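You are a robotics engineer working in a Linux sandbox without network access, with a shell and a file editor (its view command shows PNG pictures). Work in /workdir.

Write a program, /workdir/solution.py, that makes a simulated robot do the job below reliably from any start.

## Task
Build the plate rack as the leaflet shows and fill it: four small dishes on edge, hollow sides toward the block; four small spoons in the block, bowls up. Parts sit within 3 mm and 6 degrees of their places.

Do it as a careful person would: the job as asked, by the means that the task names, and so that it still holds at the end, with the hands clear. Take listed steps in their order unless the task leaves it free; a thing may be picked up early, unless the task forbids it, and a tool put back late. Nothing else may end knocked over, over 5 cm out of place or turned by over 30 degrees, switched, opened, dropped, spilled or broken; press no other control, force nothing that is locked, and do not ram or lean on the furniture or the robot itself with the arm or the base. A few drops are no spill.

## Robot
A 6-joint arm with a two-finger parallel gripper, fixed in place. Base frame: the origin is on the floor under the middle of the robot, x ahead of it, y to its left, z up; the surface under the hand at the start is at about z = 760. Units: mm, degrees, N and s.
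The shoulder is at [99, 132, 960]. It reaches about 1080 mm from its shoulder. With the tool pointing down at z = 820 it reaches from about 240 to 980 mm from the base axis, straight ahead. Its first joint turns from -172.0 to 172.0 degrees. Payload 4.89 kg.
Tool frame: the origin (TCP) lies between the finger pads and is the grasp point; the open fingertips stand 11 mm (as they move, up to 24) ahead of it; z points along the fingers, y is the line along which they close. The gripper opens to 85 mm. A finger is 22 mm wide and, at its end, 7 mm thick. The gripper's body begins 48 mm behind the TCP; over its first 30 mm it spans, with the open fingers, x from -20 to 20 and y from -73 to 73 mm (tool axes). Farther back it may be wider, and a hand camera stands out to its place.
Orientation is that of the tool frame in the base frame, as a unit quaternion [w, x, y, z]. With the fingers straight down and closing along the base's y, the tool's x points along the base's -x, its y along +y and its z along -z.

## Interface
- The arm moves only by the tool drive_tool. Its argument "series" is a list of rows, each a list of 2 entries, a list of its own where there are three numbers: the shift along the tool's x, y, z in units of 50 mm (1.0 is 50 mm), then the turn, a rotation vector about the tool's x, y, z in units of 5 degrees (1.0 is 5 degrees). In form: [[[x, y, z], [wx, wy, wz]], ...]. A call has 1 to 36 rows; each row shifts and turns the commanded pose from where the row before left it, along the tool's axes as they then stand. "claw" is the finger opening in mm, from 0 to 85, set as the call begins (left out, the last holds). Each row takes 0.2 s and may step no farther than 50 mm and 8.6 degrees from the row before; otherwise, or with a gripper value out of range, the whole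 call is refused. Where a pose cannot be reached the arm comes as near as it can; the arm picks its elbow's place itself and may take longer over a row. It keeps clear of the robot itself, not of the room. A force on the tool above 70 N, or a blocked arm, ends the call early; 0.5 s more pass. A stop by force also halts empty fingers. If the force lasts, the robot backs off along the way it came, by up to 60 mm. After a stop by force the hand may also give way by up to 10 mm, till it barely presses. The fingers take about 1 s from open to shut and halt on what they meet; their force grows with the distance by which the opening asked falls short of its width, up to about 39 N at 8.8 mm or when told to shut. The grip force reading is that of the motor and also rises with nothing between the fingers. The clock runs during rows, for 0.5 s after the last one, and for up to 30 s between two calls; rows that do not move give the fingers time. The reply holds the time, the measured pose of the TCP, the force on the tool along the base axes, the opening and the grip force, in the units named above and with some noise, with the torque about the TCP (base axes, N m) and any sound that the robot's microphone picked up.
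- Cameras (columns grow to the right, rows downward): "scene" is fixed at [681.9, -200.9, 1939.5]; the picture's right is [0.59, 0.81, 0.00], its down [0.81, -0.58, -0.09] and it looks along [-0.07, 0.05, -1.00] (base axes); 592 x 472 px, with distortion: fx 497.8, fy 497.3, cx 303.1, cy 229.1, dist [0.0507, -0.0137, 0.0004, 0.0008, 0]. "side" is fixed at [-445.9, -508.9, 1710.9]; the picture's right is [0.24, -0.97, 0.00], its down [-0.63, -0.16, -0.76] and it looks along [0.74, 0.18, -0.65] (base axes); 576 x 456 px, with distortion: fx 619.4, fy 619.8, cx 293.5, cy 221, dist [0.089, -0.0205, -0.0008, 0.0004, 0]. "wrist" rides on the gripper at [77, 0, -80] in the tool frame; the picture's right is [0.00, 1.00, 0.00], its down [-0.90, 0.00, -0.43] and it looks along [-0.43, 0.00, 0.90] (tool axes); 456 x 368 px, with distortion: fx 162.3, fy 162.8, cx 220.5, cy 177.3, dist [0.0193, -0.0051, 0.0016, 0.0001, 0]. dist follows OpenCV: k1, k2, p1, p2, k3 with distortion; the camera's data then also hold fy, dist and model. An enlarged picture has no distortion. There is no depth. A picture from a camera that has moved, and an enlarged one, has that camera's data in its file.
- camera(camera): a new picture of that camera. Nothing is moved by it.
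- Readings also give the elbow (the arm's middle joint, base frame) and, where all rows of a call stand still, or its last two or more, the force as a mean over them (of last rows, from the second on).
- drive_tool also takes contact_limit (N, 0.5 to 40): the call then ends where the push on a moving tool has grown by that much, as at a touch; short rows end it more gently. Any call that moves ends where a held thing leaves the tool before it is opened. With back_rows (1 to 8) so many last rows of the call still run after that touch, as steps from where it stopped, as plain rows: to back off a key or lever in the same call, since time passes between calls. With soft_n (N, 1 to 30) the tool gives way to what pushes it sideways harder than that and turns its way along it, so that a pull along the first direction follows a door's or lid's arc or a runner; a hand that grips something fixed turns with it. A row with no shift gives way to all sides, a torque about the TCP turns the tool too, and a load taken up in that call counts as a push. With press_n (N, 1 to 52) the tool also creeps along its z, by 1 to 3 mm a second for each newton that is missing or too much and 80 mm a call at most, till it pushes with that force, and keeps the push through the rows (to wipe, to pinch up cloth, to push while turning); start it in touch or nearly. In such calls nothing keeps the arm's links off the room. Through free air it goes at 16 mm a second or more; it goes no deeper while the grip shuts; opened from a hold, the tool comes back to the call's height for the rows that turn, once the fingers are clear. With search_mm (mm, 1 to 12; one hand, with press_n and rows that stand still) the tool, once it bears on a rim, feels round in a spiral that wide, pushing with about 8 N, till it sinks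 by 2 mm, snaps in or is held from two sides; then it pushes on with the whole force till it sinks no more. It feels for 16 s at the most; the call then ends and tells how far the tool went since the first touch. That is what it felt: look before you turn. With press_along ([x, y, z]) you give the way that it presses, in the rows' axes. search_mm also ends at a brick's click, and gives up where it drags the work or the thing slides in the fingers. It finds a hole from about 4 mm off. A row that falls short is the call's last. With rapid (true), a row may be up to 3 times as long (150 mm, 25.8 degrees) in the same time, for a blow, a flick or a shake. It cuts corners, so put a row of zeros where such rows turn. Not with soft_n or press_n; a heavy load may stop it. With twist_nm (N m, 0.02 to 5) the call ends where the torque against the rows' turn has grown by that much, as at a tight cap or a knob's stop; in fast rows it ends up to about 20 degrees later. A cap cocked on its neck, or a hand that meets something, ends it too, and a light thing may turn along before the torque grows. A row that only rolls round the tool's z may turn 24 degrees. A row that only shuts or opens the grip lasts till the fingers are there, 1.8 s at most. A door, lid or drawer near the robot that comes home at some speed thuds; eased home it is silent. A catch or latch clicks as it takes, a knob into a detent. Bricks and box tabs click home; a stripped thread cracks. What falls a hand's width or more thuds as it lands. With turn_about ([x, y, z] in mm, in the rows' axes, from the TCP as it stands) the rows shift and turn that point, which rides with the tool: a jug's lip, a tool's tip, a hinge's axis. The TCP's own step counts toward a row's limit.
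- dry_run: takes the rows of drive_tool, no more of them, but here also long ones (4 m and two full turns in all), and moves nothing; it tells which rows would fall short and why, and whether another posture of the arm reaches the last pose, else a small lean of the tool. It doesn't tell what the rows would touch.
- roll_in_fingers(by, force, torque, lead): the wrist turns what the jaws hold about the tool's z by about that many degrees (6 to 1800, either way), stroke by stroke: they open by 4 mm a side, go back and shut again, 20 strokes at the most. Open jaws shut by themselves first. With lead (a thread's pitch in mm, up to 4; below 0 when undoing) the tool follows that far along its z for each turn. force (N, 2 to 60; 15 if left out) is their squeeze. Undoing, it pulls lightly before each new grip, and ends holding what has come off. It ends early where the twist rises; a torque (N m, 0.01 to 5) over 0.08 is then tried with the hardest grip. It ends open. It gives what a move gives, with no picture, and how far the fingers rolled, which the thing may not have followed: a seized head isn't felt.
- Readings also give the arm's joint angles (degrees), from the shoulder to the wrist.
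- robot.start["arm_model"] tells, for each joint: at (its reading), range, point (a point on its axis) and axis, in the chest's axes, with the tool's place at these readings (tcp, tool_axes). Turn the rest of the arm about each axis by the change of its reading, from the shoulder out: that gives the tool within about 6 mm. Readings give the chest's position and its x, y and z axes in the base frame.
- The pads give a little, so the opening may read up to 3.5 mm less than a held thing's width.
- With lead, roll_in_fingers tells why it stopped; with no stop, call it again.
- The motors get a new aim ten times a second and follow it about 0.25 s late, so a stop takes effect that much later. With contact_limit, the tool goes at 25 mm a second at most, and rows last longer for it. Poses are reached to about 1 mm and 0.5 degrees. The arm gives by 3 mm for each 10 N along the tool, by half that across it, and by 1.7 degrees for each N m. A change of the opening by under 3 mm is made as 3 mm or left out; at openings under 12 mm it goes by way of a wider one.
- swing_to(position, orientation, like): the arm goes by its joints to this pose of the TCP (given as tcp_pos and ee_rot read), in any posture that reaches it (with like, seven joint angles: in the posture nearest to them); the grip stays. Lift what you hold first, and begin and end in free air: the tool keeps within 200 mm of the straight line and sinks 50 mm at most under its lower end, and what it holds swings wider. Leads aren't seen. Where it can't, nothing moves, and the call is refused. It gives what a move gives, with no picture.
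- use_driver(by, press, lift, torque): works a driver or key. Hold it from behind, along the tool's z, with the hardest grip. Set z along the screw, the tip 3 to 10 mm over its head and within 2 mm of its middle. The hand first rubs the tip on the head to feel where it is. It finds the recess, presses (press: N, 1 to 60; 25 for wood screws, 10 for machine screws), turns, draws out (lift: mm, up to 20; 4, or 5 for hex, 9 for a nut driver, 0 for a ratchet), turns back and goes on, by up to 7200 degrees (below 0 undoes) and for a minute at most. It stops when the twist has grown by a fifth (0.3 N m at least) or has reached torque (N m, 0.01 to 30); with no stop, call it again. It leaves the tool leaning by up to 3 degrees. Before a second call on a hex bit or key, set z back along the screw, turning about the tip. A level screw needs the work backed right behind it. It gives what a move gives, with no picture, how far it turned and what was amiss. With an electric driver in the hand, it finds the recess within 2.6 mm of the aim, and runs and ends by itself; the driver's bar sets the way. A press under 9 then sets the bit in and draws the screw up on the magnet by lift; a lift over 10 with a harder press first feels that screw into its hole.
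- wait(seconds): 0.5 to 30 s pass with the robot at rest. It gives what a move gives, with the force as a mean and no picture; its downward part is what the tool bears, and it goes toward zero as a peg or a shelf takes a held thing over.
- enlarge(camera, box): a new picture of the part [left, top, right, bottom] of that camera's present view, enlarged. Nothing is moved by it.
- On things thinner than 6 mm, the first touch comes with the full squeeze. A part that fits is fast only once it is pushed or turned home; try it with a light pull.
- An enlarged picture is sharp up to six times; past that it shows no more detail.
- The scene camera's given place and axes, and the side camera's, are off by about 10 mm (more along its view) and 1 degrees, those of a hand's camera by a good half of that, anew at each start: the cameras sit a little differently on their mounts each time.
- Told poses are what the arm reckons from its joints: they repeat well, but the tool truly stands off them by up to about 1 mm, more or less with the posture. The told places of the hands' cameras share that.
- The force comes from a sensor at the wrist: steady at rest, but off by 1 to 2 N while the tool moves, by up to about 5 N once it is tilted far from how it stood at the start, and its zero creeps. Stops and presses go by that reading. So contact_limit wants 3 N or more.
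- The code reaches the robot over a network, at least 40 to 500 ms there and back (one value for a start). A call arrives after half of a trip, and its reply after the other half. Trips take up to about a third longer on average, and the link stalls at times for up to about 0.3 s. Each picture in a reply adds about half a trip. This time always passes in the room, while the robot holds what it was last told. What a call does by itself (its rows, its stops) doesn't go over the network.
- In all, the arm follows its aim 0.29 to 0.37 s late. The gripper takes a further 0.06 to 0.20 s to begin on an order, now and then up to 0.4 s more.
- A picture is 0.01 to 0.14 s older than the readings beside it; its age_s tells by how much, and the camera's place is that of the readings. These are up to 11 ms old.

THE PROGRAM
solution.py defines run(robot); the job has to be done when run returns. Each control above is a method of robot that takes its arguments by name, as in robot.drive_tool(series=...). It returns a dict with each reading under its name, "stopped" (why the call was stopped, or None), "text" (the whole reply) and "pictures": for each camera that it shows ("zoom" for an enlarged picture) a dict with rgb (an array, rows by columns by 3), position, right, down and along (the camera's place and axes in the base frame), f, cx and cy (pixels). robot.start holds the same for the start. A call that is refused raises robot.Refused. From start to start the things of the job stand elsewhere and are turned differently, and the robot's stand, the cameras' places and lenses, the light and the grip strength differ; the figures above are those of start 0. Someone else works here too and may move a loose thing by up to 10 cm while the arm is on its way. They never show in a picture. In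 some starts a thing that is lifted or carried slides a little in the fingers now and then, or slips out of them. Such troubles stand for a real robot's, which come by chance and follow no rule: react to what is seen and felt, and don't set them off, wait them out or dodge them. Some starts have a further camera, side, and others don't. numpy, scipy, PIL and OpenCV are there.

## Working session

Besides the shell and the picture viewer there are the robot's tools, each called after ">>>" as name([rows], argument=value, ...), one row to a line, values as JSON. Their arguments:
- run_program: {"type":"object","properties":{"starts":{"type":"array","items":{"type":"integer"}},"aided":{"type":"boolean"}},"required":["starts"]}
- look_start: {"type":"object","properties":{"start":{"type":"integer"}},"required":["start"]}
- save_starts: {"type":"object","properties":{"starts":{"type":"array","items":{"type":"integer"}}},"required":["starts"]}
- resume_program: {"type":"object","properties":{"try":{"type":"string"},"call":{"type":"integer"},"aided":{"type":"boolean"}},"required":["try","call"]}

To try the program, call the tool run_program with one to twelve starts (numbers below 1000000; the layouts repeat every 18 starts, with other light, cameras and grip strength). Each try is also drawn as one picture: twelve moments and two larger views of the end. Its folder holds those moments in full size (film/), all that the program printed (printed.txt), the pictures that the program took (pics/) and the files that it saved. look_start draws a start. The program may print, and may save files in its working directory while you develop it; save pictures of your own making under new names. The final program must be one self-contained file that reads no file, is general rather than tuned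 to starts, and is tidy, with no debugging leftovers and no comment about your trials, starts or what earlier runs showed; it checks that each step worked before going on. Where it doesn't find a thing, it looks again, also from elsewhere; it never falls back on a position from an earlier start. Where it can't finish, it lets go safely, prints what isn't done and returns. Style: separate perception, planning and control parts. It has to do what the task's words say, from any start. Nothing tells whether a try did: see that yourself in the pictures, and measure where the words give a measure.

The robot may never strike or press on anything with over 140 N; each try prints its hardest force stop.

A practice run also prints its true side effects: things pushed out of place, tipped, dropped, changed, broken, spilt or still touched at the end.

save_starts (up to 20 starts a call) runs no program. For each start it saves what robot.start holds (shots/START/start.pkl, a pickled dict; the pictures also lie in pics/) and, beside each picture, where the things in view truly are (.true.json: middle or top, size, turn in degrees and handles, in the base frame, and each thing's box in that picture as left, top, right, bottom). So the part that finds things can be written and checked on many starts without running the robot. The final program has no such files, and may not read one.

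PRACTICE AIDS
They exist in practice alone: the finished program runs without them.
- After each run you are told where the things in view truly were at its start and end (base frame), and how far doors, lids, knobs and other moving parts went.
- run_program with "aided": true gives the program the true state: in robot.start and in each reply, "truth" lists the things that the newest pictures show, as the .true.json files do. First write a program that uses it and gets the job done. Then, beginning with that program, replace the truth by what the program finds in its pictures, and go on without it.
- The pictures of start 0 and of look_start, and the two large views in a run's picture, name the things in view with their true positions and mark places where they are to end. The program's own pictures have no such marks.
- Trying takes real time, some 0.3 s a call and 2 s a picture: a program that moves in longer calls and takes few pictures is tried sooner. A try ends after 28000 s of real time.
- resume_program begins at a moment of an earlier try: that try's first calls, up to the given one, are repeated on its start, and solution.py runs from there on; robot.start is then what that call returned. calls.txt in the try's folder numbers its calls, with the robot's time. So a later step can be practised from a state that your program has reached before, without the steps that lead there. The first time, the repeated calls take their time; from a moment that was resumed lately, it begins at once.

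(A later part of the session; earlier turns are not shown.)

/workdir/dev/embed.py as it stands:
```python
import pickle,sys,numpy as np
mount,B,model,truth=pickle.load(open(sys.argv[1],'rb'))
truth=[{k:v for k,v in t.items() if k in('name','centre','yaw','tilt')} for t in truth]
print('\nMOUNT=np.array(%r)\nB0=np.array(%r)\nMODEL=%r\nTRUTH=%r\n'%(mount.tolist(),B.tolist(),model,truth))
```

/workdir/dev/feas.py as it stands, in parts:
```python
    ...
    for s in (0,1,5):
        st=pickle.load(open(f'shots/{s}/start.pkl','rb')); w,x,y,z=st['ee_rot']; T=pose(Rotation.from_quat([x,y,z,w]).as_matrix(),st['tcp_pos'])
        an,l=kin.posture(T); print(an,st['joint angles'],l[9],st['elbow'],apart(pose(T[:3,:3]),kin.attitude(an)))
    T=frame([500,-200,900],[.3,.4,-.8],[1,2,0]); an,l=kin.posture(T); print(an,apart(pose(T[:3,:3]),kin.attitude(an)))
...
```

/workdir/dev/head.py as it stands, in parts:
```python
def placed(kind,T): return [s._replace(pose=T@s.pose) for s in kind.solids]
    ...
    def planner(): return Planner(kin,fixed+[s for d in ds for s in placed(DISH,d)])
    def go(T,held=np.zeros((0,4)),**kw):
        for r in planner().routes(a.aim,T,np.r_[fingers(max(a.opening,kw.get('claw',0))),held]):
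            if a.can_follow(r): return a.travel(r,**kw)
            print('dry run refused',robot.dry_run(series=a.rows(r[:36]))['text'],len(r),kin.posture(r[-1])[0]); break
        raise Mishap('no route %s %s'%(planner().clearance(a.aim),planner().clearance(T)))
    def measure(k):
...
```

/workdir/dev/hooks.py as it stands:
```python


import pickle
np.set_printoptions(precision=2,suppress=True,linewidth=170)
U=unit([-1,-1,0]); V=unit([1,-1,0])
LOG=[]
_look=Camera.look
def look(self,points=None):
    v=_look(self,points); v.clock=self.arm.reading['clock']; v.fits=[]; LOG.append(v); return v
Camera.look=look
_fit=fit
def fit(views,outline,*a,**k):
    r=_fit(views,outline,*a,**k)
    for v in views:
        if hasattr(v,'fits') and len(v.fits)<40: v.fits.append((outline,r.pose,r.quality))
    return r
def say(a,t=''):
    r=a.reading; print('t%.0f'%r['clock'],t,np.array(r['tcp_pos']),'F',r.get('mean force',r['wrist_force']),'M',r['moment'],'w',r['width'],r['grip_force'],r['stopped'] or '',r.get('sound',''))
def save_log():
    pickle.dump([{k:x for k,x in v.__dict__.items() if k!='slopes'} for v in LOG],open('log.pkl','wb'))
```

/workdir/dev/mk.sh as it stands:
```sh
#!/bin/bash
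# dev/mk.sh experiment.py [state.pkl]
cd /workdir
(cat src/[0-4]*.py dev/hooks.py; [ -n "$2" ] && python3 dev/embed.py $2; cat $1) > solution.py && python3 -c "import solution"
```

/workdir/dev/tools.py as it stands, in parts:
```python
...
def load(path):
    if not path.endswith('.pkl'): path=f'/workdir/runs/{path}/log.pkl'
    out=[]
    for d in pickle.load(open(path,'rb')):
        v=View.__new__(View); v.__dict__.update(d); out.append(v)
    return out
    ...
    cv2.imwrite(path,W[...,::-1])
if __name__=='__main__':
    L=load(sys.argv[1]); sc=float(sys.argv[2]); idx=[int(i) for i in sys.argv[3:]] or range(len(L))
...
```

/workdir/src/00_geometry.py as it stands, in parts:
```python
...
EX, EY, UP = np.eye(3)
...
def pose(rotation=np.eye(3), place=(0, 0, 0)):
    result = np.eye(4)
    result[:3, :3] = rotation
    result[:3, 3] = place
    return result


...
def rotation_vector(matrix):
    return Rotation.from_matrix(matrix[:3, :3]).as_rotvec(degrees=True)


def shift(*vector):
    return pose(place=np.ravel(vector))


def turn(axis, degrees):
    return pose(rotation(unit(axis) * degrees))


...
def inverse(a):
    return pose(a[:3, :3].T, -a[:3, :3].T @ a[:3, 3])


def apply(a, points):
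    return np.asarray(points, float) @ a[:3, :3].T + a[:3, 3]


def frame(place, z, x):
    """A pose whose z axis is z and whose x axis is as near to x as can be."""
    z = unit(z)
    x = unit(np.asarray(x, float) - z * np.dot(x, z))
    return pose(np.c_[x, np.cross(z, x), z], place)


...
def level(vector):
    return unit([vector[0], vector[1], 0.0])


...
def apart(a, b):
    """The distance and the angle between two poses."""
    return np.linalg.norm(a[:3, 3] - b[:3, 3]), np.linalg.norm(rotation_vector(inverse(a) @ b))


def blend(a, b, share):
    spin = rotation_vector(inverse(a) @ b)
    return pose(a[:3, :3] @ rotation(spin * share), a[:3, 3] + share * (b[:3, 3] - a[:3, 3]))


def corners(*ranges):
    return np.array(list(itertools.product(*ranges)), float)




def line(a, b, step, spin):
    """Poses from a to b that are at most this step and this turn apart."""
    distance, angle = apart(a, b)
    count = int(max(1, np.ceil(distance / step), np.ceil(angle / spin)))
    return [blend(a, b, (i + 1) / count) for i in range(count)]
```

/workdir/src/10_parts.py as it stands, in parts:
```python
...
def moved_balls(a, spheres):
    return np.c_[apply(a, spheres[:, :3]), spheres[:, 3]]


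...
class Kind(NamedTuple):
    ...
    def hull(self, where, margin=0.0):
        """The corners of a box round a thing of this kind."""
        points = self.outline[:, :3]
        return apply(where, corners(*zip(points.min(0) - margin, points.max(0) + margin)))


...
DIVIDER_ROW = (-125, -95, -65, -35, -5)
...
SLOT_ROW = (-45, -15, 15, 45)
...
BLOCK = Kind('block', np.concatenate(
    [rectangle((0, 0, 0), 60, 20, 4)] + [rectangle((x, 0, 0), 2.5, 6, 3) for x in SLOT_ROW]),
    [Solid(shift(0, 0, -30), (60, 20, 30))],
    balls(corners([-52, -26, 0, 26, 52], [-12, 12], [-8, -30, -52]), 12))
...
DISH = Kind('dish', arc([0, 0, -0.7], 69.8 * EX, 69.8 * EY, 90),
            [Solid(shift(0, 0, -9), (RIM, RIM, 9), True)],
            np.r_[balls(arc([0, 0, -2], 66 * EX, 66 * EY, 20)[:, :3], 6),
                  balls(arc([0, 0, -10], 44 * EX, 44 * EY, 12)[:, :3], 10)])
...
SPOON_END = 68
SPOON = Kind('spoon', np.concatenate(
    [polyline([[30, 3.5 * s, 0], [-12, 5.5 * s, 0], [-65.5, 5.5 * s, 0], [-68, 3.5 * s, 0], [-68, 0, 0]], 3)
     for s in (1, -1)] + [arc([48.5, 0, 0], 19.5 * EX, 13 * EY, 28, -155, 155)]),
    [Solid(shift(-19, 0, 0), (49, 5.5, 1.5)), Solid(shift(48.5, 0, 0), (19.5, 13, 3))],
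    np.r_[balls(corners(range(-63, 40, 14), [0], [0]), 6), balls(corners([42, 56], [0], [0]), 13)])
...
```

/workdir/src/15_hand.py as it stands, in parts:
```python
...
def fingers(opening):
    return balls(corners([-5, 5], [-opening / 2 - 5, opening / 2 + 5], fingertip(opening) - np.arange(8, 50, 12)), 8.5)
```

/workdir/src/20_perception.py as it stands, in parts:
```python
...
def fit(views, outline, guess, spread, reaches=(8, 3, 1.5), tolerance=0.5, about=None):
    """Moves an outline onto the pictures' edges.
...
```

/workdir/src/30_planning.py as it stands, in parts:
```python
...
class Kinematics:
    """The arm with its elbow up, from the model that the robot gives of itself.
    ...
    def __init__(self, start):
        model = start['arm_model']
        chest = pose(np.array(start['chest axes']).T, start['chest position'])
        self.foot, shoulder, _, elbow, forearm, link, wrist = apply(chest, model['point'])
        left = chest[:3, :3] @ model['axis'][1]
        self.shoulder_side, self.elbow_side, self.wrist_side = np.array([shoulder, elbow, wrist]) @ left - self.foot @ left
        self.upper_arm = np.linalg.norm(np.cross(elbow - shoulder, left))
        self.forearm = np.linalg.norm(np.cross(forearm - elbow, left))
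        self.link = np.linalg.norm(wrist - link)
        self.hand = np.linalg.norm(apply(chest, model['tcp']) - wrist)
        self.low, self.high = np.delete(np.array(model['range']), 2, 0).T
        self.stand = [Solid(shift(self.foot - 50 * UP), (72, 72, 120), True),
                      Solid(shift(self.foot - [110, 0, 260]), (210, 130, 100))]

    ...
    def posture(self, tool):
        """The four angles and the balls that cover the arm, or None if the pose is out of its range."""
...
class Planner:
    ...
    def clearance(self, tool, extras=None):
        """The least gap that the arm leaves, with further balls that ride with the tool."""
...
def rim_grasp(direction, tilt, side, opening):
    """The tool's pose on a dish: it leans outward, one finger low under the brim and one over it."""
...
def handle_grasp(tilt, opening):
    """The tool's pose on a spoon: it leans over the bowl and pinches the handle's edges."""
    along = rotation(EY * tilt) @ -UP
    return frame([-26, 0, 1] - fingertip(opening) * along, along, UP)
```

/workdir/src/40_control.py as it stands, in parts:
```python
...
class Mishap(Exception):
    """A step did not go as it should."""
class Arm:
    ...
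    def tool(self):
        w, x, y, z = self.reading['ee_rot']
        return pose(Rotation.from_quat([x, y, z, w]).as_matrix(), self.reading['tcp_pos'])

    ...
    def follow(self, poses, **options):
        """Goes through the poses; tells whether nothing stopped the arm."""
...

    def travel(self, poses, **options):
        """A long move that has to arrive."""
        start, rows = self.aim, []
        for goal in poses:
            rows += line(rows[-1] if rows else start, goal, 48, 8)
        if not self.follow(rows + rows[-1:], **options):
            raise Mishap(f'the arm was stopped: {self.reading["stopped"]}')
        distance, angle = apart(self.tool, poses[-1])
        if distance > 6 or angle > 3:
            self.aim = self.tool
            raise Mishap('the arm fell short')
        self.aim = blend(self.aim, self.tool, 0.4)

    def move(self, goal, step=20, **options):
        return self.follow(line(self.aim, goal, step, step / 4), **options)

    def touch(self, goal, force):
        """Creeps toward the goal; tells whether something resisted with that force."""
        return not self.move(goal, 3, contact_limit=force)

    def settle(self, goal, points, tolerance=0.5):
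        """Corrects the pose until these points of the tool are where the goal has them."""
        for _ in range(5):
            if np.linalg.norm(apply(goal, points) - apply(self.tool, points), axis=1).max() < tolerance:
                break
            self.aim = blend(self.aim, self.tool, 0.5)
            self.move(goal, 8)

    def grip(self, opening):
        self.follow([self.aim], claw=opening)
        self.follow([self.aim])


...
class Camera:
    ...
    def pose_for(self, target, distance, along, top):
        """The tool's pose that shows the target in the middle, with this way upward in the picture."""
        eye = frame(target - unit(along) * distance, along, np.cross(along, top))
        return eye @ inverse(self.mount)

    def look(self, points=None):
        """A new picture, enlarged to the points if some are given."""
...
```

```bash
cd /workdir && python3 - <<'E'
import re
s=open('src/30_planning.py').read()
s=s.replace("""        self.link = np.linalg.norm(wrist - link)
        self.hand = np.linalg.norm(apply(chest, model['tcp']) - wrist)
""","""        pointing = chest[:3, :3] @ model['axis'][6]
        self.link = np.linalg.norm(np.cross(wrist - link, pointing))
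        self.hand = (apply(chest, model['tcp']) - link) @ pointing
""")
open('src/30_planning.py','w').write(s)
exec(open('dev/tools.py').read().split("if __name__")[0])
for s in range(0,18,3):
    st=pickle.load(open(f'shots/{s}/start.pkl','rb')); kin=Kinematics(st)
    w,x,y,z=st['ee_rot']; T=pose(Rotation.from_quat([x,y,z,w]).as_matrix(),st['tcp_pos'])
    p=kin.posture(T); print(st['joint angles'],p[0],st['elbow'],p[1][9,:3],kin.upper_arm,kin.forearm,kin.link,kin.hand,kin.foot)
E
cat dev/feas.py; cat dev/e9.py; cat runs/015_start6/printed.txt | cut -c1-700 | head -40
```

```text
[-16.5, 9.9, 0.0, 86.2, 96.0, 90.0, -16.6] [-16.52  -0.11  -0.03 -16.52] [132.0, -14.0, 1378.9] [ 132.44  -14.12 1378.67] 424.9865082783007 391.9591045603866 99.9565923725138 242.00272000000004 [ 59.9   0.1 960.1]
[-47.2, 0.6, 0.0, 102.5, 103.0, 90.0, -47.2] [-47.14   0.     0.   -47.14] [67.9, 2.1, 1385.0] [  67.96    1.44 1385.  ] 425.01722678381117 391.9896948612481 99.9567445185021 242.02773 [ 60.   -0.2 960. ]
[-39.3, -7.4, 0.0, 112.0, 104.6, 90.0, -39.3] [-39.27   0.07  -0.09 -39.27] [21.9, 40.0, 1381.0] [  21.89   40.2  1381.53] 424.98332892129525 392.02656719431593 100.02215932521428 241.99321000372825 [ 59.9    0.09 960.1 ]
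[7.4, 2.5, 0.0, 107.8, 110.3, 90.0, 7.4] [7.36 0.   0.   7.36] [77.9, 8.9, 1385.1] [  77.96    9.3  1384.58] 425.00761024079856 391.9531109651689 99.97897979026891 242.03177999727112 [ 59.9   -0.11 960.  ]
[-79.5, -7.9, 0.0, 104.2, 96.4, 89.9, -79.5] [-79.53   0.02   0.11 -79.53] [56.0, 58.9, 1380.9] [  56.25   58.75 1381.1 ] 425.0513414077978 392.06349010135034 100.02470517616935 242.08142 [ 60.   -0.1 960.1]
[-53.7, 7.2, 0.0, 90.1, 97.3, 90.0, -53.7] [-53.65   0.     0.   -53.65] [96.8, -39.0, 1382.1] [  96.92  -38.34 1381.84] 425.0273675290221 392.00660664090816 100.0862653636352 241.97798 [ 60.    0.  960.1]
import pickle,json,glob,sys
for f in ('00_geometry','10_parts','30_planning'): exec(open(f'src/{f}.py').read())
np.set_printoptions(precision=1,suppress=True,linewidth=200)
U=unit([-1,-1,0]); V=unit([1,-1,0])
st=pickle.load(open('shots/0/start.pkl','rb')); kin=Kinematics(st)
def truth(s):
    out={}
    for f in glob.glob(f'shots/{s}/pics/*.true.json'):
        for t in json.load(open(f))['things']: out[(t['name'],tuple(t['centre']))]=t
    return list(out.values())
def placed(kind,T): return [s._replace(pose=T@s.pose) for s in kind.solids]
if __name__=='__main__':
    from scipy.spatial.transform import Rotation
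    for s in (0,1,5):
        st=pickle.load(open(f'shots/{s}/start.pkl','rb')); w,x,y,z=st['ee_rot']; T=pose(Rotation.from_quat([x,y,z,w]).as_matrix(),st['tcp_pos'])
        an,l=kin.posture(T); print(an,st['joint angles'],l[9],st['elbow'],apart(pose(T[:3,:3]),kin.attitude(an)))
    T=frame([500,-200,900],[.3,.4,-.8],[1,2,0]); an,l=kin.posture(T); print(an,apart(pose(T[:3,:3]),kin.attitude(an)))
    for u0 in (-106,-7,93):
      for v0 in (550,600,700):
        o=(u0-213)*U+v0*V+[0,0,760]
        B=frame(o+[0,0,20]+(-20*V if v0==550 else 0),UP,U)
        sol=[Solid(shift(0,0,668),(3000,3000,100))]+placed(LEAFLET,frame(o+69*U+89*V,UP,U))+placed(BASE,B)+[Solid(shift(o+625*U+151*V+125*UP),(40,40,125),True)]
        sol+=[Solid(B@shift(-65,0,70),(66,71,71))]+placed(BLOCK,B@shift(90,0,60)@turn(UP,90))
        pl=Planner(kin,sol); print(u0,v0)
        for t in (40,50,60,65,70):
            H=frame([-26,0,0],-UP,-EX)@turn(EY,t)@shift(0,0,-FINGERTIP)
            if H[0,2]>0: H=frame([-26,0,0],-UP,-EX)@turn(EY,-t)@shift(0,0,-FINGERTIP)
            picks=[pl.clearance(frame(o+u*U-46*V+18.5*UP,UP,V)@H) for u in (373,405,437,469)]
            pls=[[pl.clearance(frame(B[:3,3]+90*U+v*V+(60+68-32)*UP,sg*V,UP)@H) for v in (-45,-15,15,45)] for sg in (-1,1)]
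            print('  ',t,np.array(picks),np.array(pls[0]),np.array(pls[1]))
def placed(kind,T): return [s._replace(pose=T@s.pose) for s in kind.solids]
def run(robot):
    a=Arm(robot); cam=Camera(a); cam.mount=MOUNT; B=B0; st=dict(robot.start); st['arm_model']=MODEL; kin=Kinematics(st)
    get=lambda n:[np.array(t['centre']) for t in TRUTH if t['name']==n]
    ds=[pose(place=c+[0,0,9]) for c in sorted(get('small steel dish'),key=lambda c:np.hypot(*c[:2]))]
    sp=[frame(c,UP,V) for c in sorted(get('small steel spoon'),key=lambda c:c@U)]
    o=min(get('wire divider'),key=lambda c:c@U)-213*U; o[2]=760
    fixed=[Solid(shift(0,0,668),(3000,3000,100))]+placed(LEAFLET,frame(o+69*U+89*V,UP,U))+placed(BASE,B)+[Solid(shift(o+625*U+151*V+125*UP),(40,40,125),True)]
    for x in DIVIDER_ROW: fixed+=placed(DIVIDER,B@shift(x,0,113)@turn(UP,90))
    K=B@shift(90,0,60)@turn(UP,90); fixed+=placed(BLOCK,K)
    def planner(): return Planner(kin,fixed+[s for d in ds for s in placed(DISH,d)])
    def go(T,held=np.zeros((0,4)),**kw):
        for r in planner().routes(a.aim,T,np.r_[fingers(max(a.opening,kw.get('claw',0))),held]):
            if a.can_follow(r): return a.travel(r,**kw)
            print('dry run refused',robot.dry_run(series=a.rows(r[:36]))['text'],len(r),kin.posture(r[-1])[0]); break
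        raise Mishap('no route %s %s'%(planner().clearance(a.aim),planner().clearance(T)))
    def measure(k):
        vs=[]
        for s in (-1,1):
            go(cam.pose_for(apply(B,[-65,0,90]),230,-UP+V*.5+U*.3*s,-V)); vs.append(cam.look(apply(B,corners([-155,155],[-78,78],[0,140]))))
        B2=fit(vs,BASE.outline,B,[3,3,0,0,0,1]); print('base',(inverse(B)@B2.pose)[:3,3],B2.quality)
        for x in DIVIDER_ROW:
            P=B2.pose@shift(x,0,113)@turn(UP,90); f=fit(vs,DIVIDER.outline,P,[.5,.3,.3,3,.1,.2],about=P@shift(0,0,-120)); print(' div',apply(inverse(B2.pose)@f.pose,[0,0,0])-[x,0,113],round(f.quality,2))
        for i in range(k):
            P=frame(apply(B2.pose,[DIVIDER_ROW[i]+22.65,0,70.5]),B[:3,0],UP); f=fit(vs,DISH.outline,P@shift(0,0,-2),[1,1,3,2,4,0]); E=inverse(P)@f.pose
            print(' dish',apply(E,[0,0,-9])+[0,0,9],rotation_vector(E),round(f.quality,2))
    try:
        P=B@shift(-125,0,113)@turn(UP,90); G=P@frame([0,0,0],-UP,-EX)@shift(0,0,-6)
        go(shift(0,0,60)@G,claw=16); a.move(G,8); a.grip(0); say(a,'gripped')
        for F in (8,15,25,38):
            a.touch(shift(0,0,-15)@G,F); say(a,'push'); print(a.reading['text'][-200:].replace(chr(10),' '))
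        a.reading=robot.drive_tool(series=[[[0,0,0],[0,0,0]]]*15,press_n=45); say(a,'press'); a.aim=a.tool
        a.move(G,3); a.follow([a.aim]*3); say(a,'back')
        for h in (2,4):
            a.move(shift(0,0,h)@G,1); a.follow([a.aim]*3); say(a,'pull')
        a.touch(shift(0,0,-5)@G,6); a.grip(16); a.move(shift(0,0,50)@G); measure(0)
        go(shift(0,0,60)@G); a.move(G,8); a.move(shift(-11*U)@G,1); a.follow([a.aim]*3); say(a,'side'); a.move(G,3); a.move(shift(0,0,50)@G); measure(0)
    finally: save_log()
t263 gripped [ 598.  -180.8  900.6] F [-0.56, -0.18, 0.59] M [0.02, -0.1, -0.02] w 5.6 42.1  
t264 push [ 598.  -180.7  900.5] F [-0.5, 0.0, 1.2] M [0.05, -0.11, 0.0] w 5.6 41.6 stopped in row 3: the force on the tool changed by as much as was asked; the commanded pose now lies on the row's line, as far along as the tool got 
[[1.0, 0.0, 0.0], [0.0, 1.0, 0.0], [0.0, 0.0, 1.0]] stopped in row 3: the force on the tool changed by as much as was asked; the commanded pose now lies on the row's line, as far along as the tool got
t266 push [ 598.2 -180.6  900.5] F [-0.5, 0.1, 1.5] M [0.02, -0.15, 0.01] w 5.6 41.4 stopped in row 4: the force on the tool changed by as much as was asked; the commanded pose now lies on the row's line, as far along as the tool got 
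[[1.0, 0.0, 0.0], [0.0, 1.0, 0.0], [0.0, 0.0, 1.0]] stopped in row 4: the force on the tool changed by as much as was asked; the commanded pose now lies on the row's line, as far along as the tool got
t268 push [ 597.8 -181.6  895.1] F [-1.2, 1.0, 25.0] M [0.0, -0.02, 0.01] w 5.6 41.6  
lbow: [174.9, -63.8, 1363.9] joints allow a turn about the tool's z of: [160.0, -180.0] chest position: [-0.5, 0.2, 960.1] chest axes: [[1.0, 0.0, 0.0005], [0.0, 1.0, -0.0002], [-0.0005, 0.0002, 1.0]]
t269 push [ 598.  -181.4  894.8] F [-1.85, 1.33, 24.94] M [0.02, -0.03, -0.01] w 5.6 42.7  
lbow: [174.9, -63.8, 1363.9] joints allow a turn about the tool's z of: [160.0, -180.0] chest position: [-0.6, 0.3, 960.1] chest axes: [[1.0, 0.0, 0.0005], [0.0, 1.0, -0.0002], [-0.0005, 0.0002, 1.0]]
t273 press [ 598.4 -182.2  874.4] F [-2.47, 2.01, 36.44] M [-0.18, 0.22, -0.02] w 3.1 37.4  
t278 back [ 596.5 -180.   880.5] F [0.03, -0.62, -1.01] M [0.03, -0.06, -0.01] w 3.1 38.2  
t280 pull [ 596.5 -179.9  882.1] F [-0.18, -0.12, -1.12] M [0.02, -0.02, -0.03] w 3.1 38.1  
t284 pull [ 596.7 -179.6  883.9] F [-0.38, -0.07, -1.22] M [0.03, -0.03, 0.0] w 3.1 37.9  
Traceback (most recent call last):
  File "solution.py", line 730, in run
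    a.touch(shift(0,0,-5)@G,6); a.grip(16); a.move(shift(0,0,50)@G); measure(0)
                                                                     ~~~~~~~^^^
  File "solution.py", line 714, in measure
    go(cam.pose_for(apply(B,[-65,0,90]),230,-UP+V*.5+U*.3*s,-V)); vs.append(cam.look(apply(B,corners([-155,155],[-78,78],[0,140]))))
    ~~^^^^^^^^^^^^^^^^^^^^^^^^^^^^^^^^^^^^^^^^^^^^^^^^^^^^^^^^^^
  File "solution.py", line 708, in go
    if a.can_follow(r): return a.travel(r,**kw)
                               ~~~~~~~~^^^^^^^^
  File "solution.py", line 618, in travel
    raise Mishap('the arm fell short')
<run_path>.Mishap: the arm fell short
```

```bash
cd /workdir && python3 - <<'E'
s=open('src/40_control.py').read()
old=s[s.index("    def travel(self"):s.index("    def move(self")]
new='''    def travel(self, poses, **options):
        """A long move through free air that has to arrive."""
        for _ in range(3):
            rows = []
            for goal in poses:
                rows += line(rows[-1] if rows else self.aim, goal, 48, 8)
            if not self.follow(rows + rows[-1:], **options):
                raise Mishap(f'the arm was stopped: {self.reading["stopped"]}')
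            distance, angle = apart(self.tool, poses[-1])
            if distance < 4 and angle < 2:
                self.aim = blend(self.aim, self.tool, 0.4)
                return
            self.aim, poses = self.tool, poses[-1:]
        raise Mishap('the arm fell short')

'''
open('src/40_control.py','w').write(s.replace(old,new))
E
cat > dev/body10.py <<'E'
    def look2(C,dist,pts,claw):
        e=-level(C[:3,3]); side=np.cross(UP,e); vs=[]; pl=planner()
        for s in (.25,-.25):
            for lean in (.3,.5,.7,.9,1.2):
                T=cam.pose_for(C[:3,3],dist,-UP+side*s-e*lean,e)
                if pl.clearance(T,fingers(claw))>20: break
            go(T,claw=claw); vs.append(cam.look(pts))
        return vs
    try:
        for k in range(4):
            C=ds[0]; vs=look2(C,230,DISH.hull(C,5),16)
            f=fit(vs,DISH.outline,C,[3,3,2,2,2,0]); C=f.pose; print('dish',C[:3,3],C[:3,2],f.quality)
            ds.pop(0); pl=planner(); best=[]
            th,ps=[(4.6,3),(4.6,3),(5.3,0),(4.6,3)][k]
            xb=22.65-7.45+113.5*np.tan(np.radians(th))+27*np.tan(np.radians(ps))
            P=B@shift(DIVIDER_ROW[k]+xb,0,0)@turn(UP,ps)@turn(EY,-(th-1))@frame([0,0,70.5],EX,UP)
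            for di in range(0,360,15):
                for sd in (1,-1):
                    G=C@rim_grasp(di,48,sd,16); H=frame([0,0,83.4],-sd*EY,-UP)-0; H[:3,3]+=H[:3,2]; T=P@inverse(H)
                    best.append((min(pl.clearance(G)+10,pl.clearance(G@shift(0,0,-70)),pl.clearance(T),pl.clearance(shift(0,0,130)@G),30)-np.abs(kin.posture(G)[0][1:]-kin.posture(T)[0][1:]).sum()/50 if kin.posture(G) and kin.posture(T) else -99,di,sd,G,H))
            sc,di,sd,G,H=max(best,key=lambda b:b[0]); print('grasp',sc,di,sd,kin.posture(G)[0],'xb',xb)
            ds.append(C); go(G@shift(0,0,-40)); ds.pop(); a.move(G@shift(0,0,-20),8); a.settle(G@shift(0,0,-20),[[0,0,24]],.7)
            hit=a.touch(G,4); a.grip(0); say(a,'gripped')
            a.move(shift(0,0,40)@a.aim,5); a.move(shift(0,0,90)@a.aim,15)
            up=lambda x,h:B@shift(DIVIDER_ROW[k]+x,0,h+70.5)@frame([0,0,0],EX,UP)
            go(up(16,130)@inverse(H),moved_balls(H,DISH.balls))
            v=cam.look(DISH.hull(a.tool@H,8))
            a.move(up(16,122)@inverse(H),8); print(a.touch(up(16,108.5)@inverse(H),4),a.touch(up(26.5,108)@inverse(H),4),a.touch(up(26,6)@inverse(H),5))
            T=P@inverse(H); a.move(shift(0,0,4)@T,3); a.settle(shift(0,0,4)@T,[[0,0,154]],.4); say(a,'leaned'); cam.look(DISH.hull(a.tool@H,8))
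            for F in (4,8):
                a.touch(shift(0,0,-4)@T,F); a.follow([a.aim]*2); E=inverse(P)@a.tool@H; print('   off',E[:3,3],rotation_vector(E),'foot',apply(inverse(B)@a.tool@H,[-70.5,0,0])-[DIVIDER_ROW[k],0,0],a.reading.get('mean force'))
                if E[0,3]<1.5: break
            a.grip(12.5); a.move(shift(0,0,40)@a.aim,8); fixed+=placed(DISH,P)
            measure(k+1)
        for k in range(4):
            S=sp[k]; vs=[]
            for s in (.25,-.25):
                go(cam.pose_for(S[:3,3],200,-UP+U*s+V*.1,-V),claw=19); vs.append(cam.look(SPOON.hull(S,8)))
            f=fit(vs,SPOON.outline,S,[3,3,1.5,.5,1,2]); S=f.pose; print('spoon',S[:3,3],S[:3,0],f.quality)
            G=S@handle_grasp((55,55,60,50)[k],19); H=inverse(G)@S
            go(shift(0,0,25)@G@shift(0,0,-10)); a.move(shift(0,0,10)@G,8); a.settle(shift(0,0,10)@G,[[0,0,24]]); a.touch(G,4); say(a,'at'); print((inverse(G)@a.tool)[:3,3])
            a.grip(0); say(a,'gripped'); H=inverse(a.tool)@S; cam.look(SPOON.hull(a.tool@H,8))
            a.move(shift(0,0,50)@a.aim,8); say(a,'lifted')
            P=frame(apply(K,[SLOT_ROW[k]*-np.sign(K[:3,0]@V),0,SPOON_END]),B[:3,1]*-np.sign(B[:3,1]@V),UP); T=P@inverse(H)
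            go(shift(0,0,30)@T,moved_balls(H,SPOON.balls)); a.move(shift(0,0,4)@T,8); a.settle(shift(0,0,4)@T,[apply(H,[-68,0,0])])
            v=cam.look(np.r_[SPOON.hull(a.tool@H,8),BLOCK.hull(K)]); f=fit([v],BLOCK.outline,K,[2,2,0,0,0,1]); print('block',(inverse(K)@f.pose)[:3,3],f.quality)
            v=cam.look(apply(a.tool@H,corners([-80,-20],[-15,15],[-10,10]))); f=fit([v],SPOON.outline,v.tool@H,[1,.5,1,.5,2,.3],about=v.tool@H@shift(-18,0,0)); H2=inverse(v.tool)@f.pose
            print('in hand',apply(inverse(H)@H2,[-68,0,0]),rotation_vector(inverse(H)@H2),f.quality,f.shown)
            a.touch(shift(0,0,-30)@T,4); a.follow([a.aim]*2); say(a,'down'); print('   depth',T[2,3]-a.tool[2,3]); cam.look(apply(a.tool@H,corners([-80,-20],[-15,15],[-10,10])))
            a.grip(19); say(a,'open'); a.move(a.aim@shift(0,0,-50),8); cam.look(SPOON.hull(shift(0,0,-44)@P,20)); fixed+=placed(SPOON,shift(0,0,-44)@P)
        measure(4)
        for i in range(3): robot.wait(seconds=30)
        measure(4)
    finally: save_log()
E
sed -i "s/print(' div',apply(inverse(B2.pose)@f.pose,\[0,0,0\])-\[x,0,113\],round(f.quality,2))/print(' div %.1f'%(apply(inverse(B2.pose)@f.pose,[0,0,0])[0]-x),end='')/" dev/head.py
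cat dev/head.py dev/body10.py > dev/e10.py && dev/mk.sh dev/e10.py runs/010_start6/state.pkl
```

```text
(no output)
```

>>> resume_program(try="010_start6", call=159)

```text
start 6: the program crashed; ended at 398 s after 81 calls; force stops 0; side effects: none; picture: runs/016_start6/film.png
truly, at the start (base frame, mm): plate rack base middle [509.0, -269.0, 776.0], turned -135.0 degrees; wire divider middle [358.0, -420.0, 833.0], turned -135.0 degrees; wire divider middle [336.0, -442.0, 833.0], turned -135.0 degrees; wire divider middle [313.0, -465.0, 833.0], turned -135.0 degrees; wire divider middle [290.0, -487.0, 833.0], turned -135.0 degrees; wire divider middle [268.0, -510.0, 833.0], turned -135.0 degrees; small steel dish middle [765.0, 73.0, 777.0], turned 45.0 degrees; small steel dish middle [648.0, -44.0, 777.0], turned 45.0 degrees; small steel dish middle [938.0, -48.0, 777.0], turned 80.0 degrees; small steel dish middle [798.0, -208.0, 777.0], turned -124.0 degrees; spoon block middle [344.0, -240.0, 790.0], turned 110.0 degrees; small steel spoon middle [212.0, -499.0, 778.0], turned -135.0 degrees; small steel spoon middle [189.0, -522.0, 778.0], turned -135.0 degrees; small steel spoon middle [167.0, -545.0, 778.0], turned -135.0 degrees; small steel spoon middle [144.0, -567.0, 778.0], turned -135.0 degrees; plate rack leaflet middle [590.0, -449.0, 893.0], turned -135.0 degrees
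truly, at the end (base frame, mm): plate rack base middle [509.0, -269.0, 776.0], turned -135.0 degrees; wire divider middle [513.0, -265.0, 831.0], turned -135.0 degrees; wire divider middle [534.0, -244.0, 831.0], turned -135.0 degrees; wire divider middle [553.0, -225.0, 831.0], turned -135.0 degrees; wire divider middle [579.0, -200.0, 831.0], turned -135.0 degrees; wire divider middle [600.0, -179.0, 831.0], turned -135.0 degrees; small steel dish middle [568.0, -209.0, 849.0], turned -37.0 degrees; small steel dish middle [590.0, -188.0, 849.0], turned -38.0 degrees; small steel dish middle [938.0, -48.0, 777.0], turned 80.0 degrees; small steel dish middle [798.0, -208.0, 777.0], turned -124.0 degrees; spoon block middle [445.0, -332.0, 810.0], turned -135.0 degrees; small steel spoon middle [212.0, -499.0, 778.0], turned -135.0 degrees; small steel spoon middle [189.0, -522.0, 778.0], turned -135.0 degrees; small steel spoon middle [167.0, -545.0, 778.0], turned -135.0 degrees; small steel spoon middle [144.0, -567.0, 778.0], turned -135.0 degrees; large blue board middle [765.0, -44.0, 764.0], turned -135.0 degrees
dish [647.49 -43.78 786.2 ] [-0. -0.  1.] 0.8987210486771662
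grasp 23.569721781004038 90 1 [  7.53  -8.08 -47.35  11.15] xb 25.74700321190897
t278 gripped [648.   32.5 798.6] F [-1.3, 1.79, 5.68] M [-0.81, -0.17, 0.08] w 10.1 43.8  
False False False
t310 leaned [ 586.5 -190.8  938.6] F [-0.4, -0.2, -0.4] M [0.03, -0.06, 0.01] w 2.1 38.2  
   off [-1.3  -0.56 -0.19] [0.07 0.06 0.06] foot [25.68  0.63 -1.31] [-0.18, 0.02, 0.59]
base [ 0.1  -0.95  0.  ] 0.5359658546471485
 div -5.8 div 6.0 div 0.2 div 0.0 div -0.2 dish [-1.14  0.27 -1.4 ] [2.64 6.4  0.  ] 0.55
dish [764.81  73.45 786.3 ] [-0.01 -0.01  1.  ] 0.8593559663059862
grasp 23.777090573714773 90 1 [ 15.17 -15.44 -45.71  22.01] xb 25.74700321190897
t348 gripped [764.7 150.9 799.2] F [-0.63, 2.03, 4.9] M [-0.65, -0.05, 0.07] w 8.8 44.1  
False False False
t377 leaned [ 564.9 -212.4  938.2] F [-0.5, -0.5, -0.4] M [0.11, -0.06, 0.01] w 2.1 38.2  
   off [-0.06 -0.25  0.17] [ 0.33 -0.3   0.05] foot [25.54  0.3  -0.07] [-0.11, -0.26, 0.56]
base [ 0.09 -0.87  0.  ] 0.5171625750540002
 div -6.2 div -6.3 div 4.9 div 0.3 div -0.1 dish [-1.53  0.38 -2.84] [ 1.57  6.41 -0.  ] 0.46
 dish [-0.99  0.68 -3.88] [3.98 4.92 0.  ] 0.5
Traceback (most recent call last):
  File "solution.py", line 734, in run
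    C=ds[0]; vs=look2(C,230,DISH.hull(C,5),16)
                ~~~~~^^^^^^^^^^^^^^^^^^^^^^^^^
  File "solution.py", line 730, in look2
    go(T,claw=claw); vs.append(cam.look(pts))
    ~~^^^^^^^^^^^^^
  File "solution.py", line 713, in go
    raise Mishap('no route %s %s'%(planner().clearance(a.aim),planner().clearance(T)))
<run_path>.Mishap: no route 73.46430226808852 -10.0223159559946
```

```bash
cd /workdir && python3 dev/tools.py 016_start6 2 2 3 10 11
```

```text
(no output)
```

View /workdir/pics/a.png

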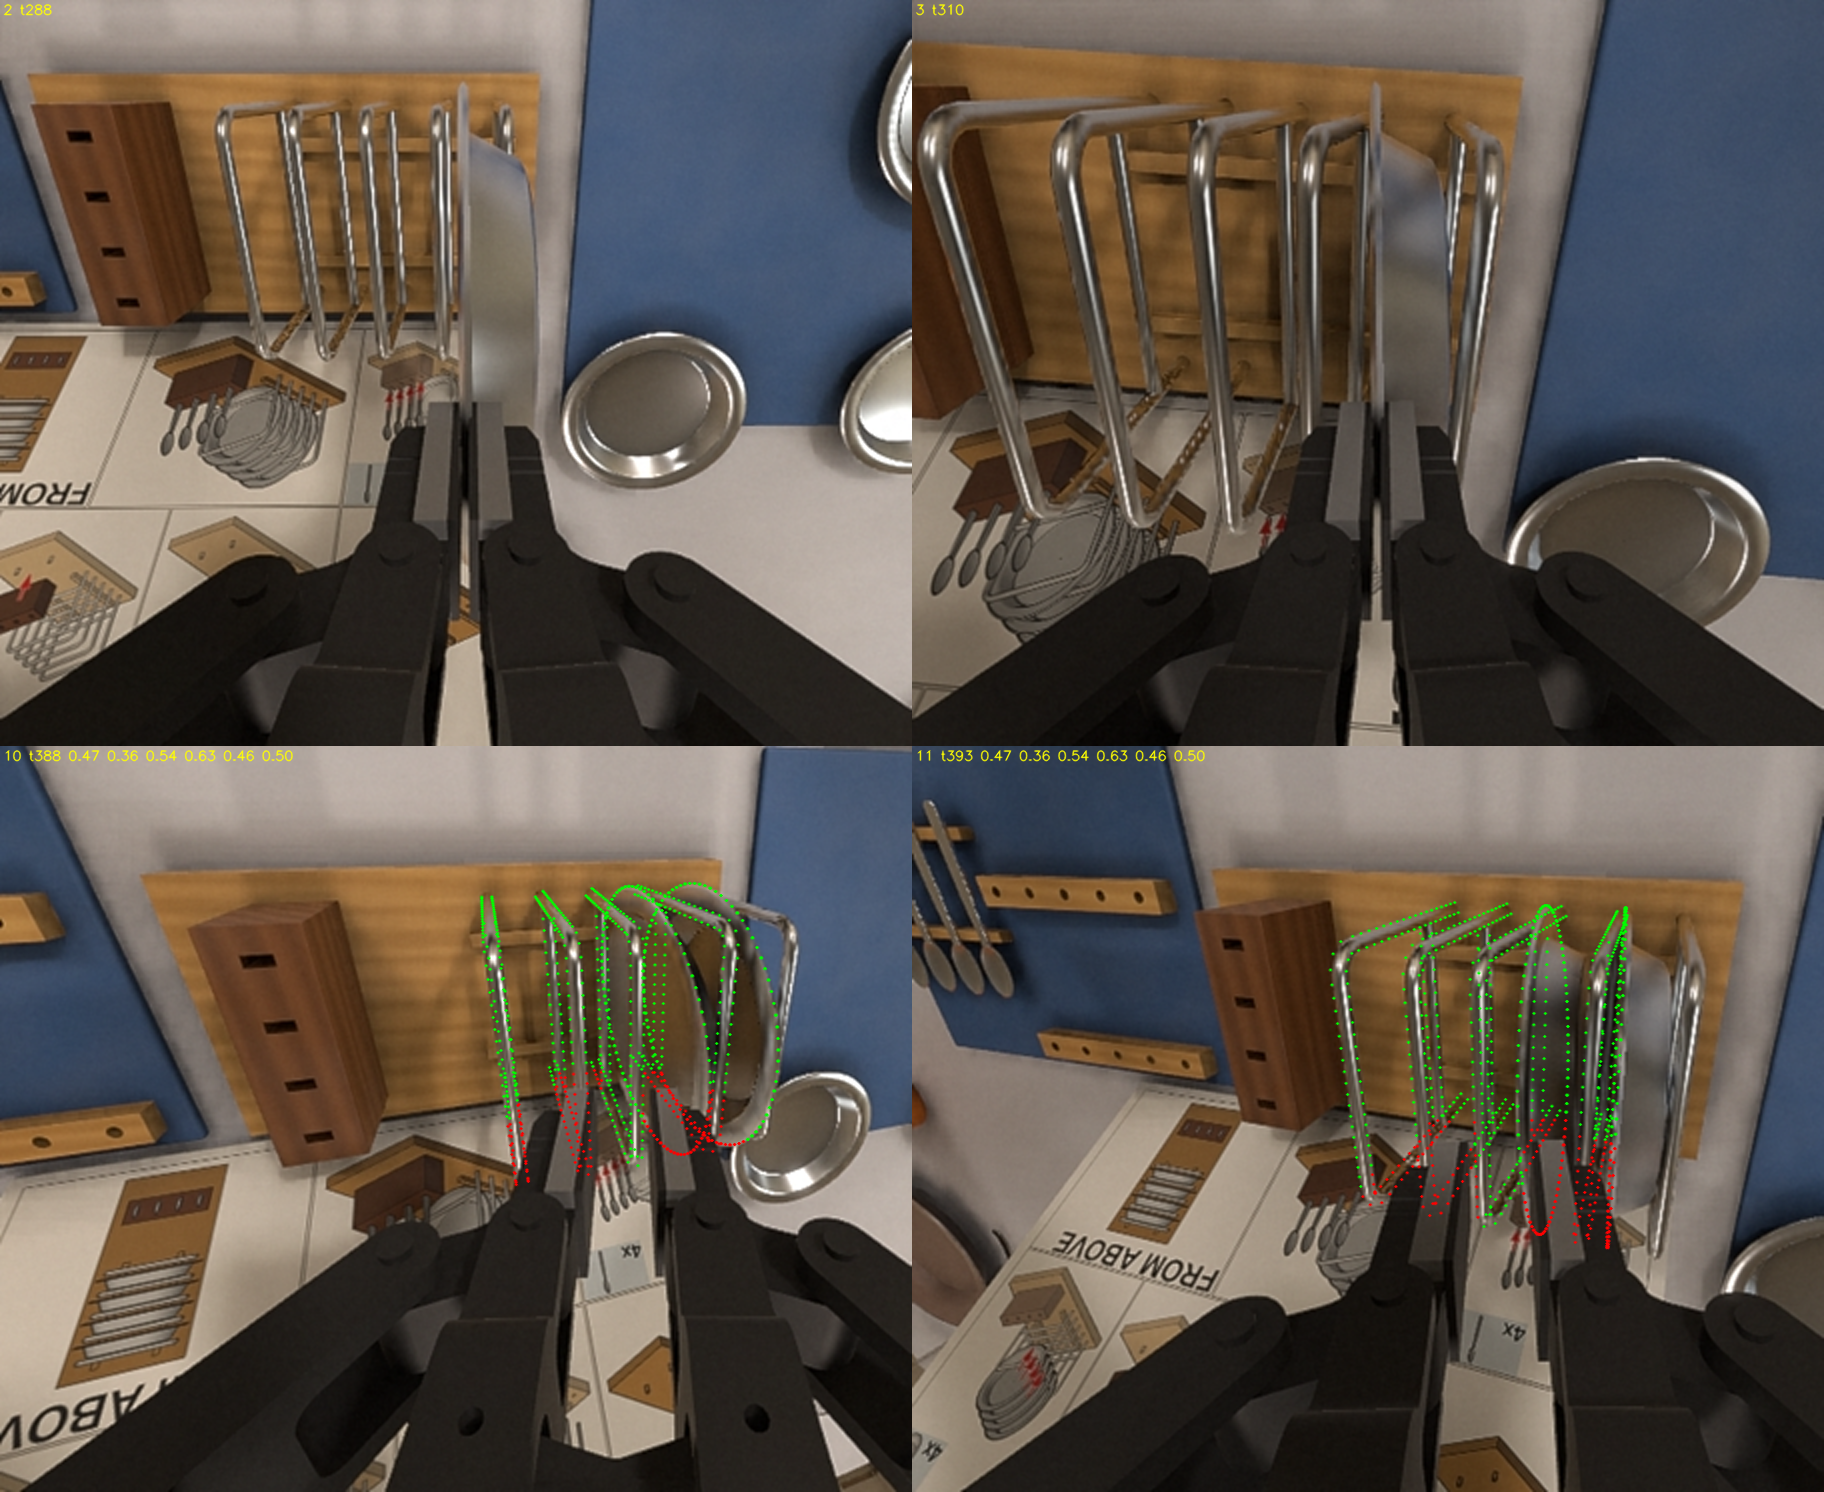

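```bash
cd /workdir && ls runs/016_start6 runs/016_start6/film runs/016_start6/pics | head -40; head -c 600 runs/016_start6/calls.txt; tail -n 32 runs/016_start6/calls.txt | cut -c1-100 | head -40
```

```text
runs/016_start6:
calls.txt
film
film.png
log.pkl
pics
printed.txt
solution.py

runs/016_start6/film:
00_253s.png
01_269s.png
02_283s.png
03_283s.png
04_301s.png
05_318s.png
06_335s.png
07_353s.png
08_372s.png
09_372s.png
10_393s.png
11_398s.png

runs/016_start6/pics:
192_zoom.json
192_zoom.png
193_wrist.json
193_wrist.png
196_zoom.json
196_zoom.png
199_zoom.json
199_zoom.png
214_zoom.json
214_zoom.png
226_zoom.json
226_zoom.png
235_zoom.json
235_zoom.png
238_zoom.json
238_zoom.png
1 2.3 s drive_tool
2 4.7 s drive_tool
3 5.0 s enlarge
4 8.8 s drive_tool
5 9.1 s enlarge
6 13.1 s drive_tool
7 13.4 s enlarge
8 16.0 s drive_tool
9 16.3 s enlarge
10 20.1 s drive_tool
11 20.5 s enlarge
12 24.0 s drive_tool
13 24.4 s enlarge
14 24.9 s dry_run
15 30.3 s drive_tool
16 33.3 s drive_tool
17 33.6 s enlarge
18 35.4 s drive_tool
19 35.7 s enlarge
20 37.5 s drive_tool
21 39.7 s drive_tool
22 41.2 s drive_tool
23 42.6 s drive_tool
24 44.2 s drive_tool
25 46.4 s drive_tool
26 46.7 s enlarge
27 50.4 s drive_tool
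28 50.8 s enlarge
29 51.3 s enlarge
30 52.7 s drive_tool
31 53.9 s drive_tool209 341.4 s drive_tool
210 343.0 s drive_tool
211 345.4 s drive_tool
212 347.2 s drive_tool
213 348.4 s drive_tool
214 351.0 s drive_tool
215 353.2 s drive_tool
216 353.5 s dry_run
217 358.9 s drive_tool
218 359.2 s enlarge
219 360.6 s drive_tool
220 362.6 s drive_tool
221 364.4 s drive_tool
222 372.4 s drive_tool
223 374.8 s drive_tool
224 375.9 s drive_tool
225 377.1 s drive_tool
226 377.6 s enlarge
227 379.4 s drive_tool
228 380.8 s drive_tool
229 382.2 s drive_tool
230 383.3 s drive_tool
231 385.3 s drive_tool
232 385.7 s dry_run
233 388.4 s drive_tool
234 388.8 s enlarge
235 389.3 s dry_run
236 393.1 s drive_tool
237 393.4 s enlarge
238 394.1 s dry_run
239 397.1 s drive_tool
240 397.4 s enlarge
```

```bash
cd /workdir && python3 - <<'E'
b=open('dev/body10.py').read()
sp=b[b.index("        for k in range(4):\n            S=sp[k]"):b.index("        measure(4)\n        for i")]
open('dev/body11.py','w').write('''    for k in range(2): ds.pop(0); fixed+=placed(DISH,B@shift(DIVIDER_ROW[k]+20,0,0)@frame([0,0,70.5],EX,UP))
    def fine(n):
        vs=[]
        for al,top,x,d in [(V-UP*.45,UP,-95,210),(V-UP*.45-U*.5,UP,-95,210),(-UP+V*.1,V,-90,220),(-UP*.8-U+V*.2,UP,-95,240)]:
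            try: go(cam.pose_for(apply(B,[x,0,70]),d,al,top),claw=85); vs.append(cam.look(apply(B,corners([-150,-30],[-78,78],[0,140]))))
            except Mishap as e: print(e)
        print([(t['centre'],t['size'],t['yaw'],t['tilt']) for t in robot.camera(camera='wrist')['truth'] if t['name'] in('small steel dish','wire divider') and t['centre'][2]>800])
    try:
        fine(2)
'''+sp+'''        fine(2)
    finally: save_log()
''')
E
cat dev/head.py dev/body11.py > dev/e11.py && dev/mk.sh dev/e11.py runs/010_start6/state.pkl
```

```text
(no output)
```

>>> resume_program(try="016_start6", call=240, aided=true)

```text
start 6: the program ran to its end; ended at 629 s after 131 calls; force stops 0; side effects: none; picture: runs/017_start6/film.png
truly, at the start (base frame, mm): plate rack base middle [509.0, -269.0, 776.0], turned -135.0 degrees; wire divider middle [358.0, -420.0, 833.0], turned -135.0 degrees; wire divider middle [336.0, -442.0, 833.0], turned -135.0 degrees; wire divider middle [313.0, -465.0, 833.0], turned -135.0 degrees; wire divider middle [290.0, -487.0, 833.0], turned -135.0 degrees; wire divider middle [268.0, -510.0, 833.0], turned -135.0 degrees; small steel dish middle [765.0, 73.0, 777.0], turned 45.0 degrees; small steel dish middle [648.0, -44.0, 777.0], turned 45.0 degrees; small steel dish middle [938.0, -48.0, 777.0], turned 80.0 degrees; small steel dish middle [798.0, -208.0, 777.0], turned -124.0 degrees; spoon block middle [344.0, -240.0, 790.0], turned 110.0 degrees; small steel spoon middle [212.0, -499.0, 778.0], turned -135.0 degrees; small steel spoon middle [189.0, -522.0, 778.0], turned -135.0 degrees; small steel spoon middle [167.0, -545.0, 778.0], turned -135.0 degrees; small steel spoon middle [144.0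, -567.0, 778.0], turned -135.0 degrees; plate rack leaflet middle [590.0, -449.0, 893.0], turned -135.0 degrees
truly, at the end (base frame, mm): plate rack base middle [509.0, -269.0, 776.0], turned -135.0 degrees; wire divider middle [513.0, -265.0, 831.0], turned -135.0 degrees; wire divider middle [534.0, -244.0, 831.0], turned -135.0 degrees; wire divider middle [553.0, -225.0, 831.0], turned -135.0 degrees; wire divider middle [579.0, -200.0, 831.0], turned -135.0 degrees; wire divider middle [600.0, -179.0, 831.0], turned -135.0 degrees; small steel dish middle [568.0, -209.0, 849.0], turned -37.0 degrees; small steel dish middle [590.0, -188.0, 849.0], turned -38.0 degrees; small steel dish middle [938.0, -48.0, 777.0], turned 80.0 degrees; small steel dish middle [798.0, -208.0, 777.0], turned -124.0 degrees; spoon block middle [445.0, -332.0, 810.0], turned -135.0 degrees; small steel spoon middle [479.0, -367.0, 864.0], turned -135.0 degrees; small steel spoon middle [458.0, -346.0, 864.0], turned -135.0 degrees; small steel spoon middle [193.0, -592.0, 778.0], turned 22.0 degrees; small steel spoon middle [415.0, -303.0, 864.0], turned -135.0 degrees; plate rack leaflet middle [590.0, -449.0, 893.0], turned -135.0 degrees
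4.8 -518.5  795.7] F [0.3, -0.9, -1.8] M [0.16, 0.29, 0.05] w 19.2 0.0  
[-0.15 -0.78 -0.78]
t508 gripped [ 184.8 -518.5  795.8] F [0.39, -1.07, -1.5] M [0.17, 0.26, 0.05] w 10.5 43.5  
t511 lifted [ 184.8 -518.3  845.3] F [0.3, -1.3, -2.7] M [0.24, 0.33, -0.01] w 10.5 43.4  
block [-0.47 -0.01  0.  ] 0.6510583604531786
in hand [-67.83  -0.52  -1.23] [-0.   -1.01  0.09] 0.7571284363434158 20
t527 down [ 444.2 -332.5  873.9] F [-0.95, 1.06, 1.2] M [0.05, -0.09, -0.02] w 10.5 43.4  
   depth 29.35350898260424
t530 open [ 444.3 -332.5  873.9] F [-0.87, 1.01, 1.43] M [0.04, -0.07, -0.03] w 19.2 0.1  
spoon [ 166.28 -544.19  781.04] [ 0.71 -0.7   0.  ] 0.8798892364283266
t551 at [ 162.5 -540.9  794.1] F [0.5, -1.1, -1.7] M [0.16, 0.29, 0.06] w 19.2 0.2  
[-0.06 -0.34  0.25]
t554 gripped [ 162.5 -540.9  794.1] F [0.34, -1.09, -1.81] M [0.18, 0.29, 0.04] w 10.5 43.8  
t557 lifted [ 162.9 -540.7  844.1] F [0.2, -0.9, -2.9] M [0.24, 0.39, 0.0] w 10.5 43.6  
block [-0.49 -0.14  0.  ] 0.5678253116039541
in hand [-67.78  -0.37  -1.48] [ 0.   -1.22  0.06] 0.7527135247058439 20
t569 down [ 425.3 -312.9  902.6] F [-0.53, 0.49, 1.35] M [0.04, -0.08, -0.03] w 10.5 44.1  
   depth 0.8882588306810248
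t572 open [ 425.3 -312.9  902.6] F [-0.59, 0.61, 1.04] M [0.04, -0.06, -0.04] w 19.2 0.1  
spoon [ 144.93 -564.66  780.03] [ 0.59 -0.81 -0.  ] 0.9041965564376349
t594 at [ 140.5 -558.7  796.9] F [0.0, -1.4, -1.4] M [0.2, 0.19, 0.01] w 19.2 0.0  
[ 0.22 -0.05  0.06]
t597 gripped [ 140.5 -558.7  797. ] F [0.13, -1.39, -1.39] M [0.2, 0.21, 0.04] w 10.5 44.3  
t600 lifted [ 140.6 -558.8  847. ] F [0.0, -1.2, -2.5] M [0.27, 0.26, -0.01] w 10.5 43.6  
block [-0.73 -0.15  0.  ] 0.4932959457500164
in hand [-67.82  -0.14  -0.84] [-0.   -0.7   0.02] 0.8787108653675112 20
t614 down [ 402.1 -289.   870.9] F [-0.87, 1.22, 1.09] M [0.03, -0.05, -0.05] w 10.5 43.6  
   depth 30.142434597897136
t617 open [ 402.1 -289.   870.9] F [-0.65, 1.3, 1.26] M [0.01, -0.03, -0.08] w 19.2 0.0  
no route 24.864296937989053 -inf
no route 24.864296937989053 -inf
no route 74.33021832079602 -26.04953870136195
[([513.0, -265.0, 831.0], [6.0, 124.0, 130.0], -135.0, 0), ([534.0, -244.0, 831.0], [6.0, 124.0, 130.0], -135.0, 0), ([553.0, -225.0, 831.0], [6.0, 124.0, 130.0], -135.0, 3), ([579.0, -200.0, 831.0], [6.0, 124.0, 130.0], -135.0, 3), ([600.0, -179.0, 831.0], [6.0, 124.0, 130.0], -135.0, 3), ([568.0, -209.0, 849.0], [141.0, 141.0, 18.0], -37.0, 84), ([590.0, -188.0, 849.0], [141.0, 141.0, 18.0], -38.0, 84)]
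```

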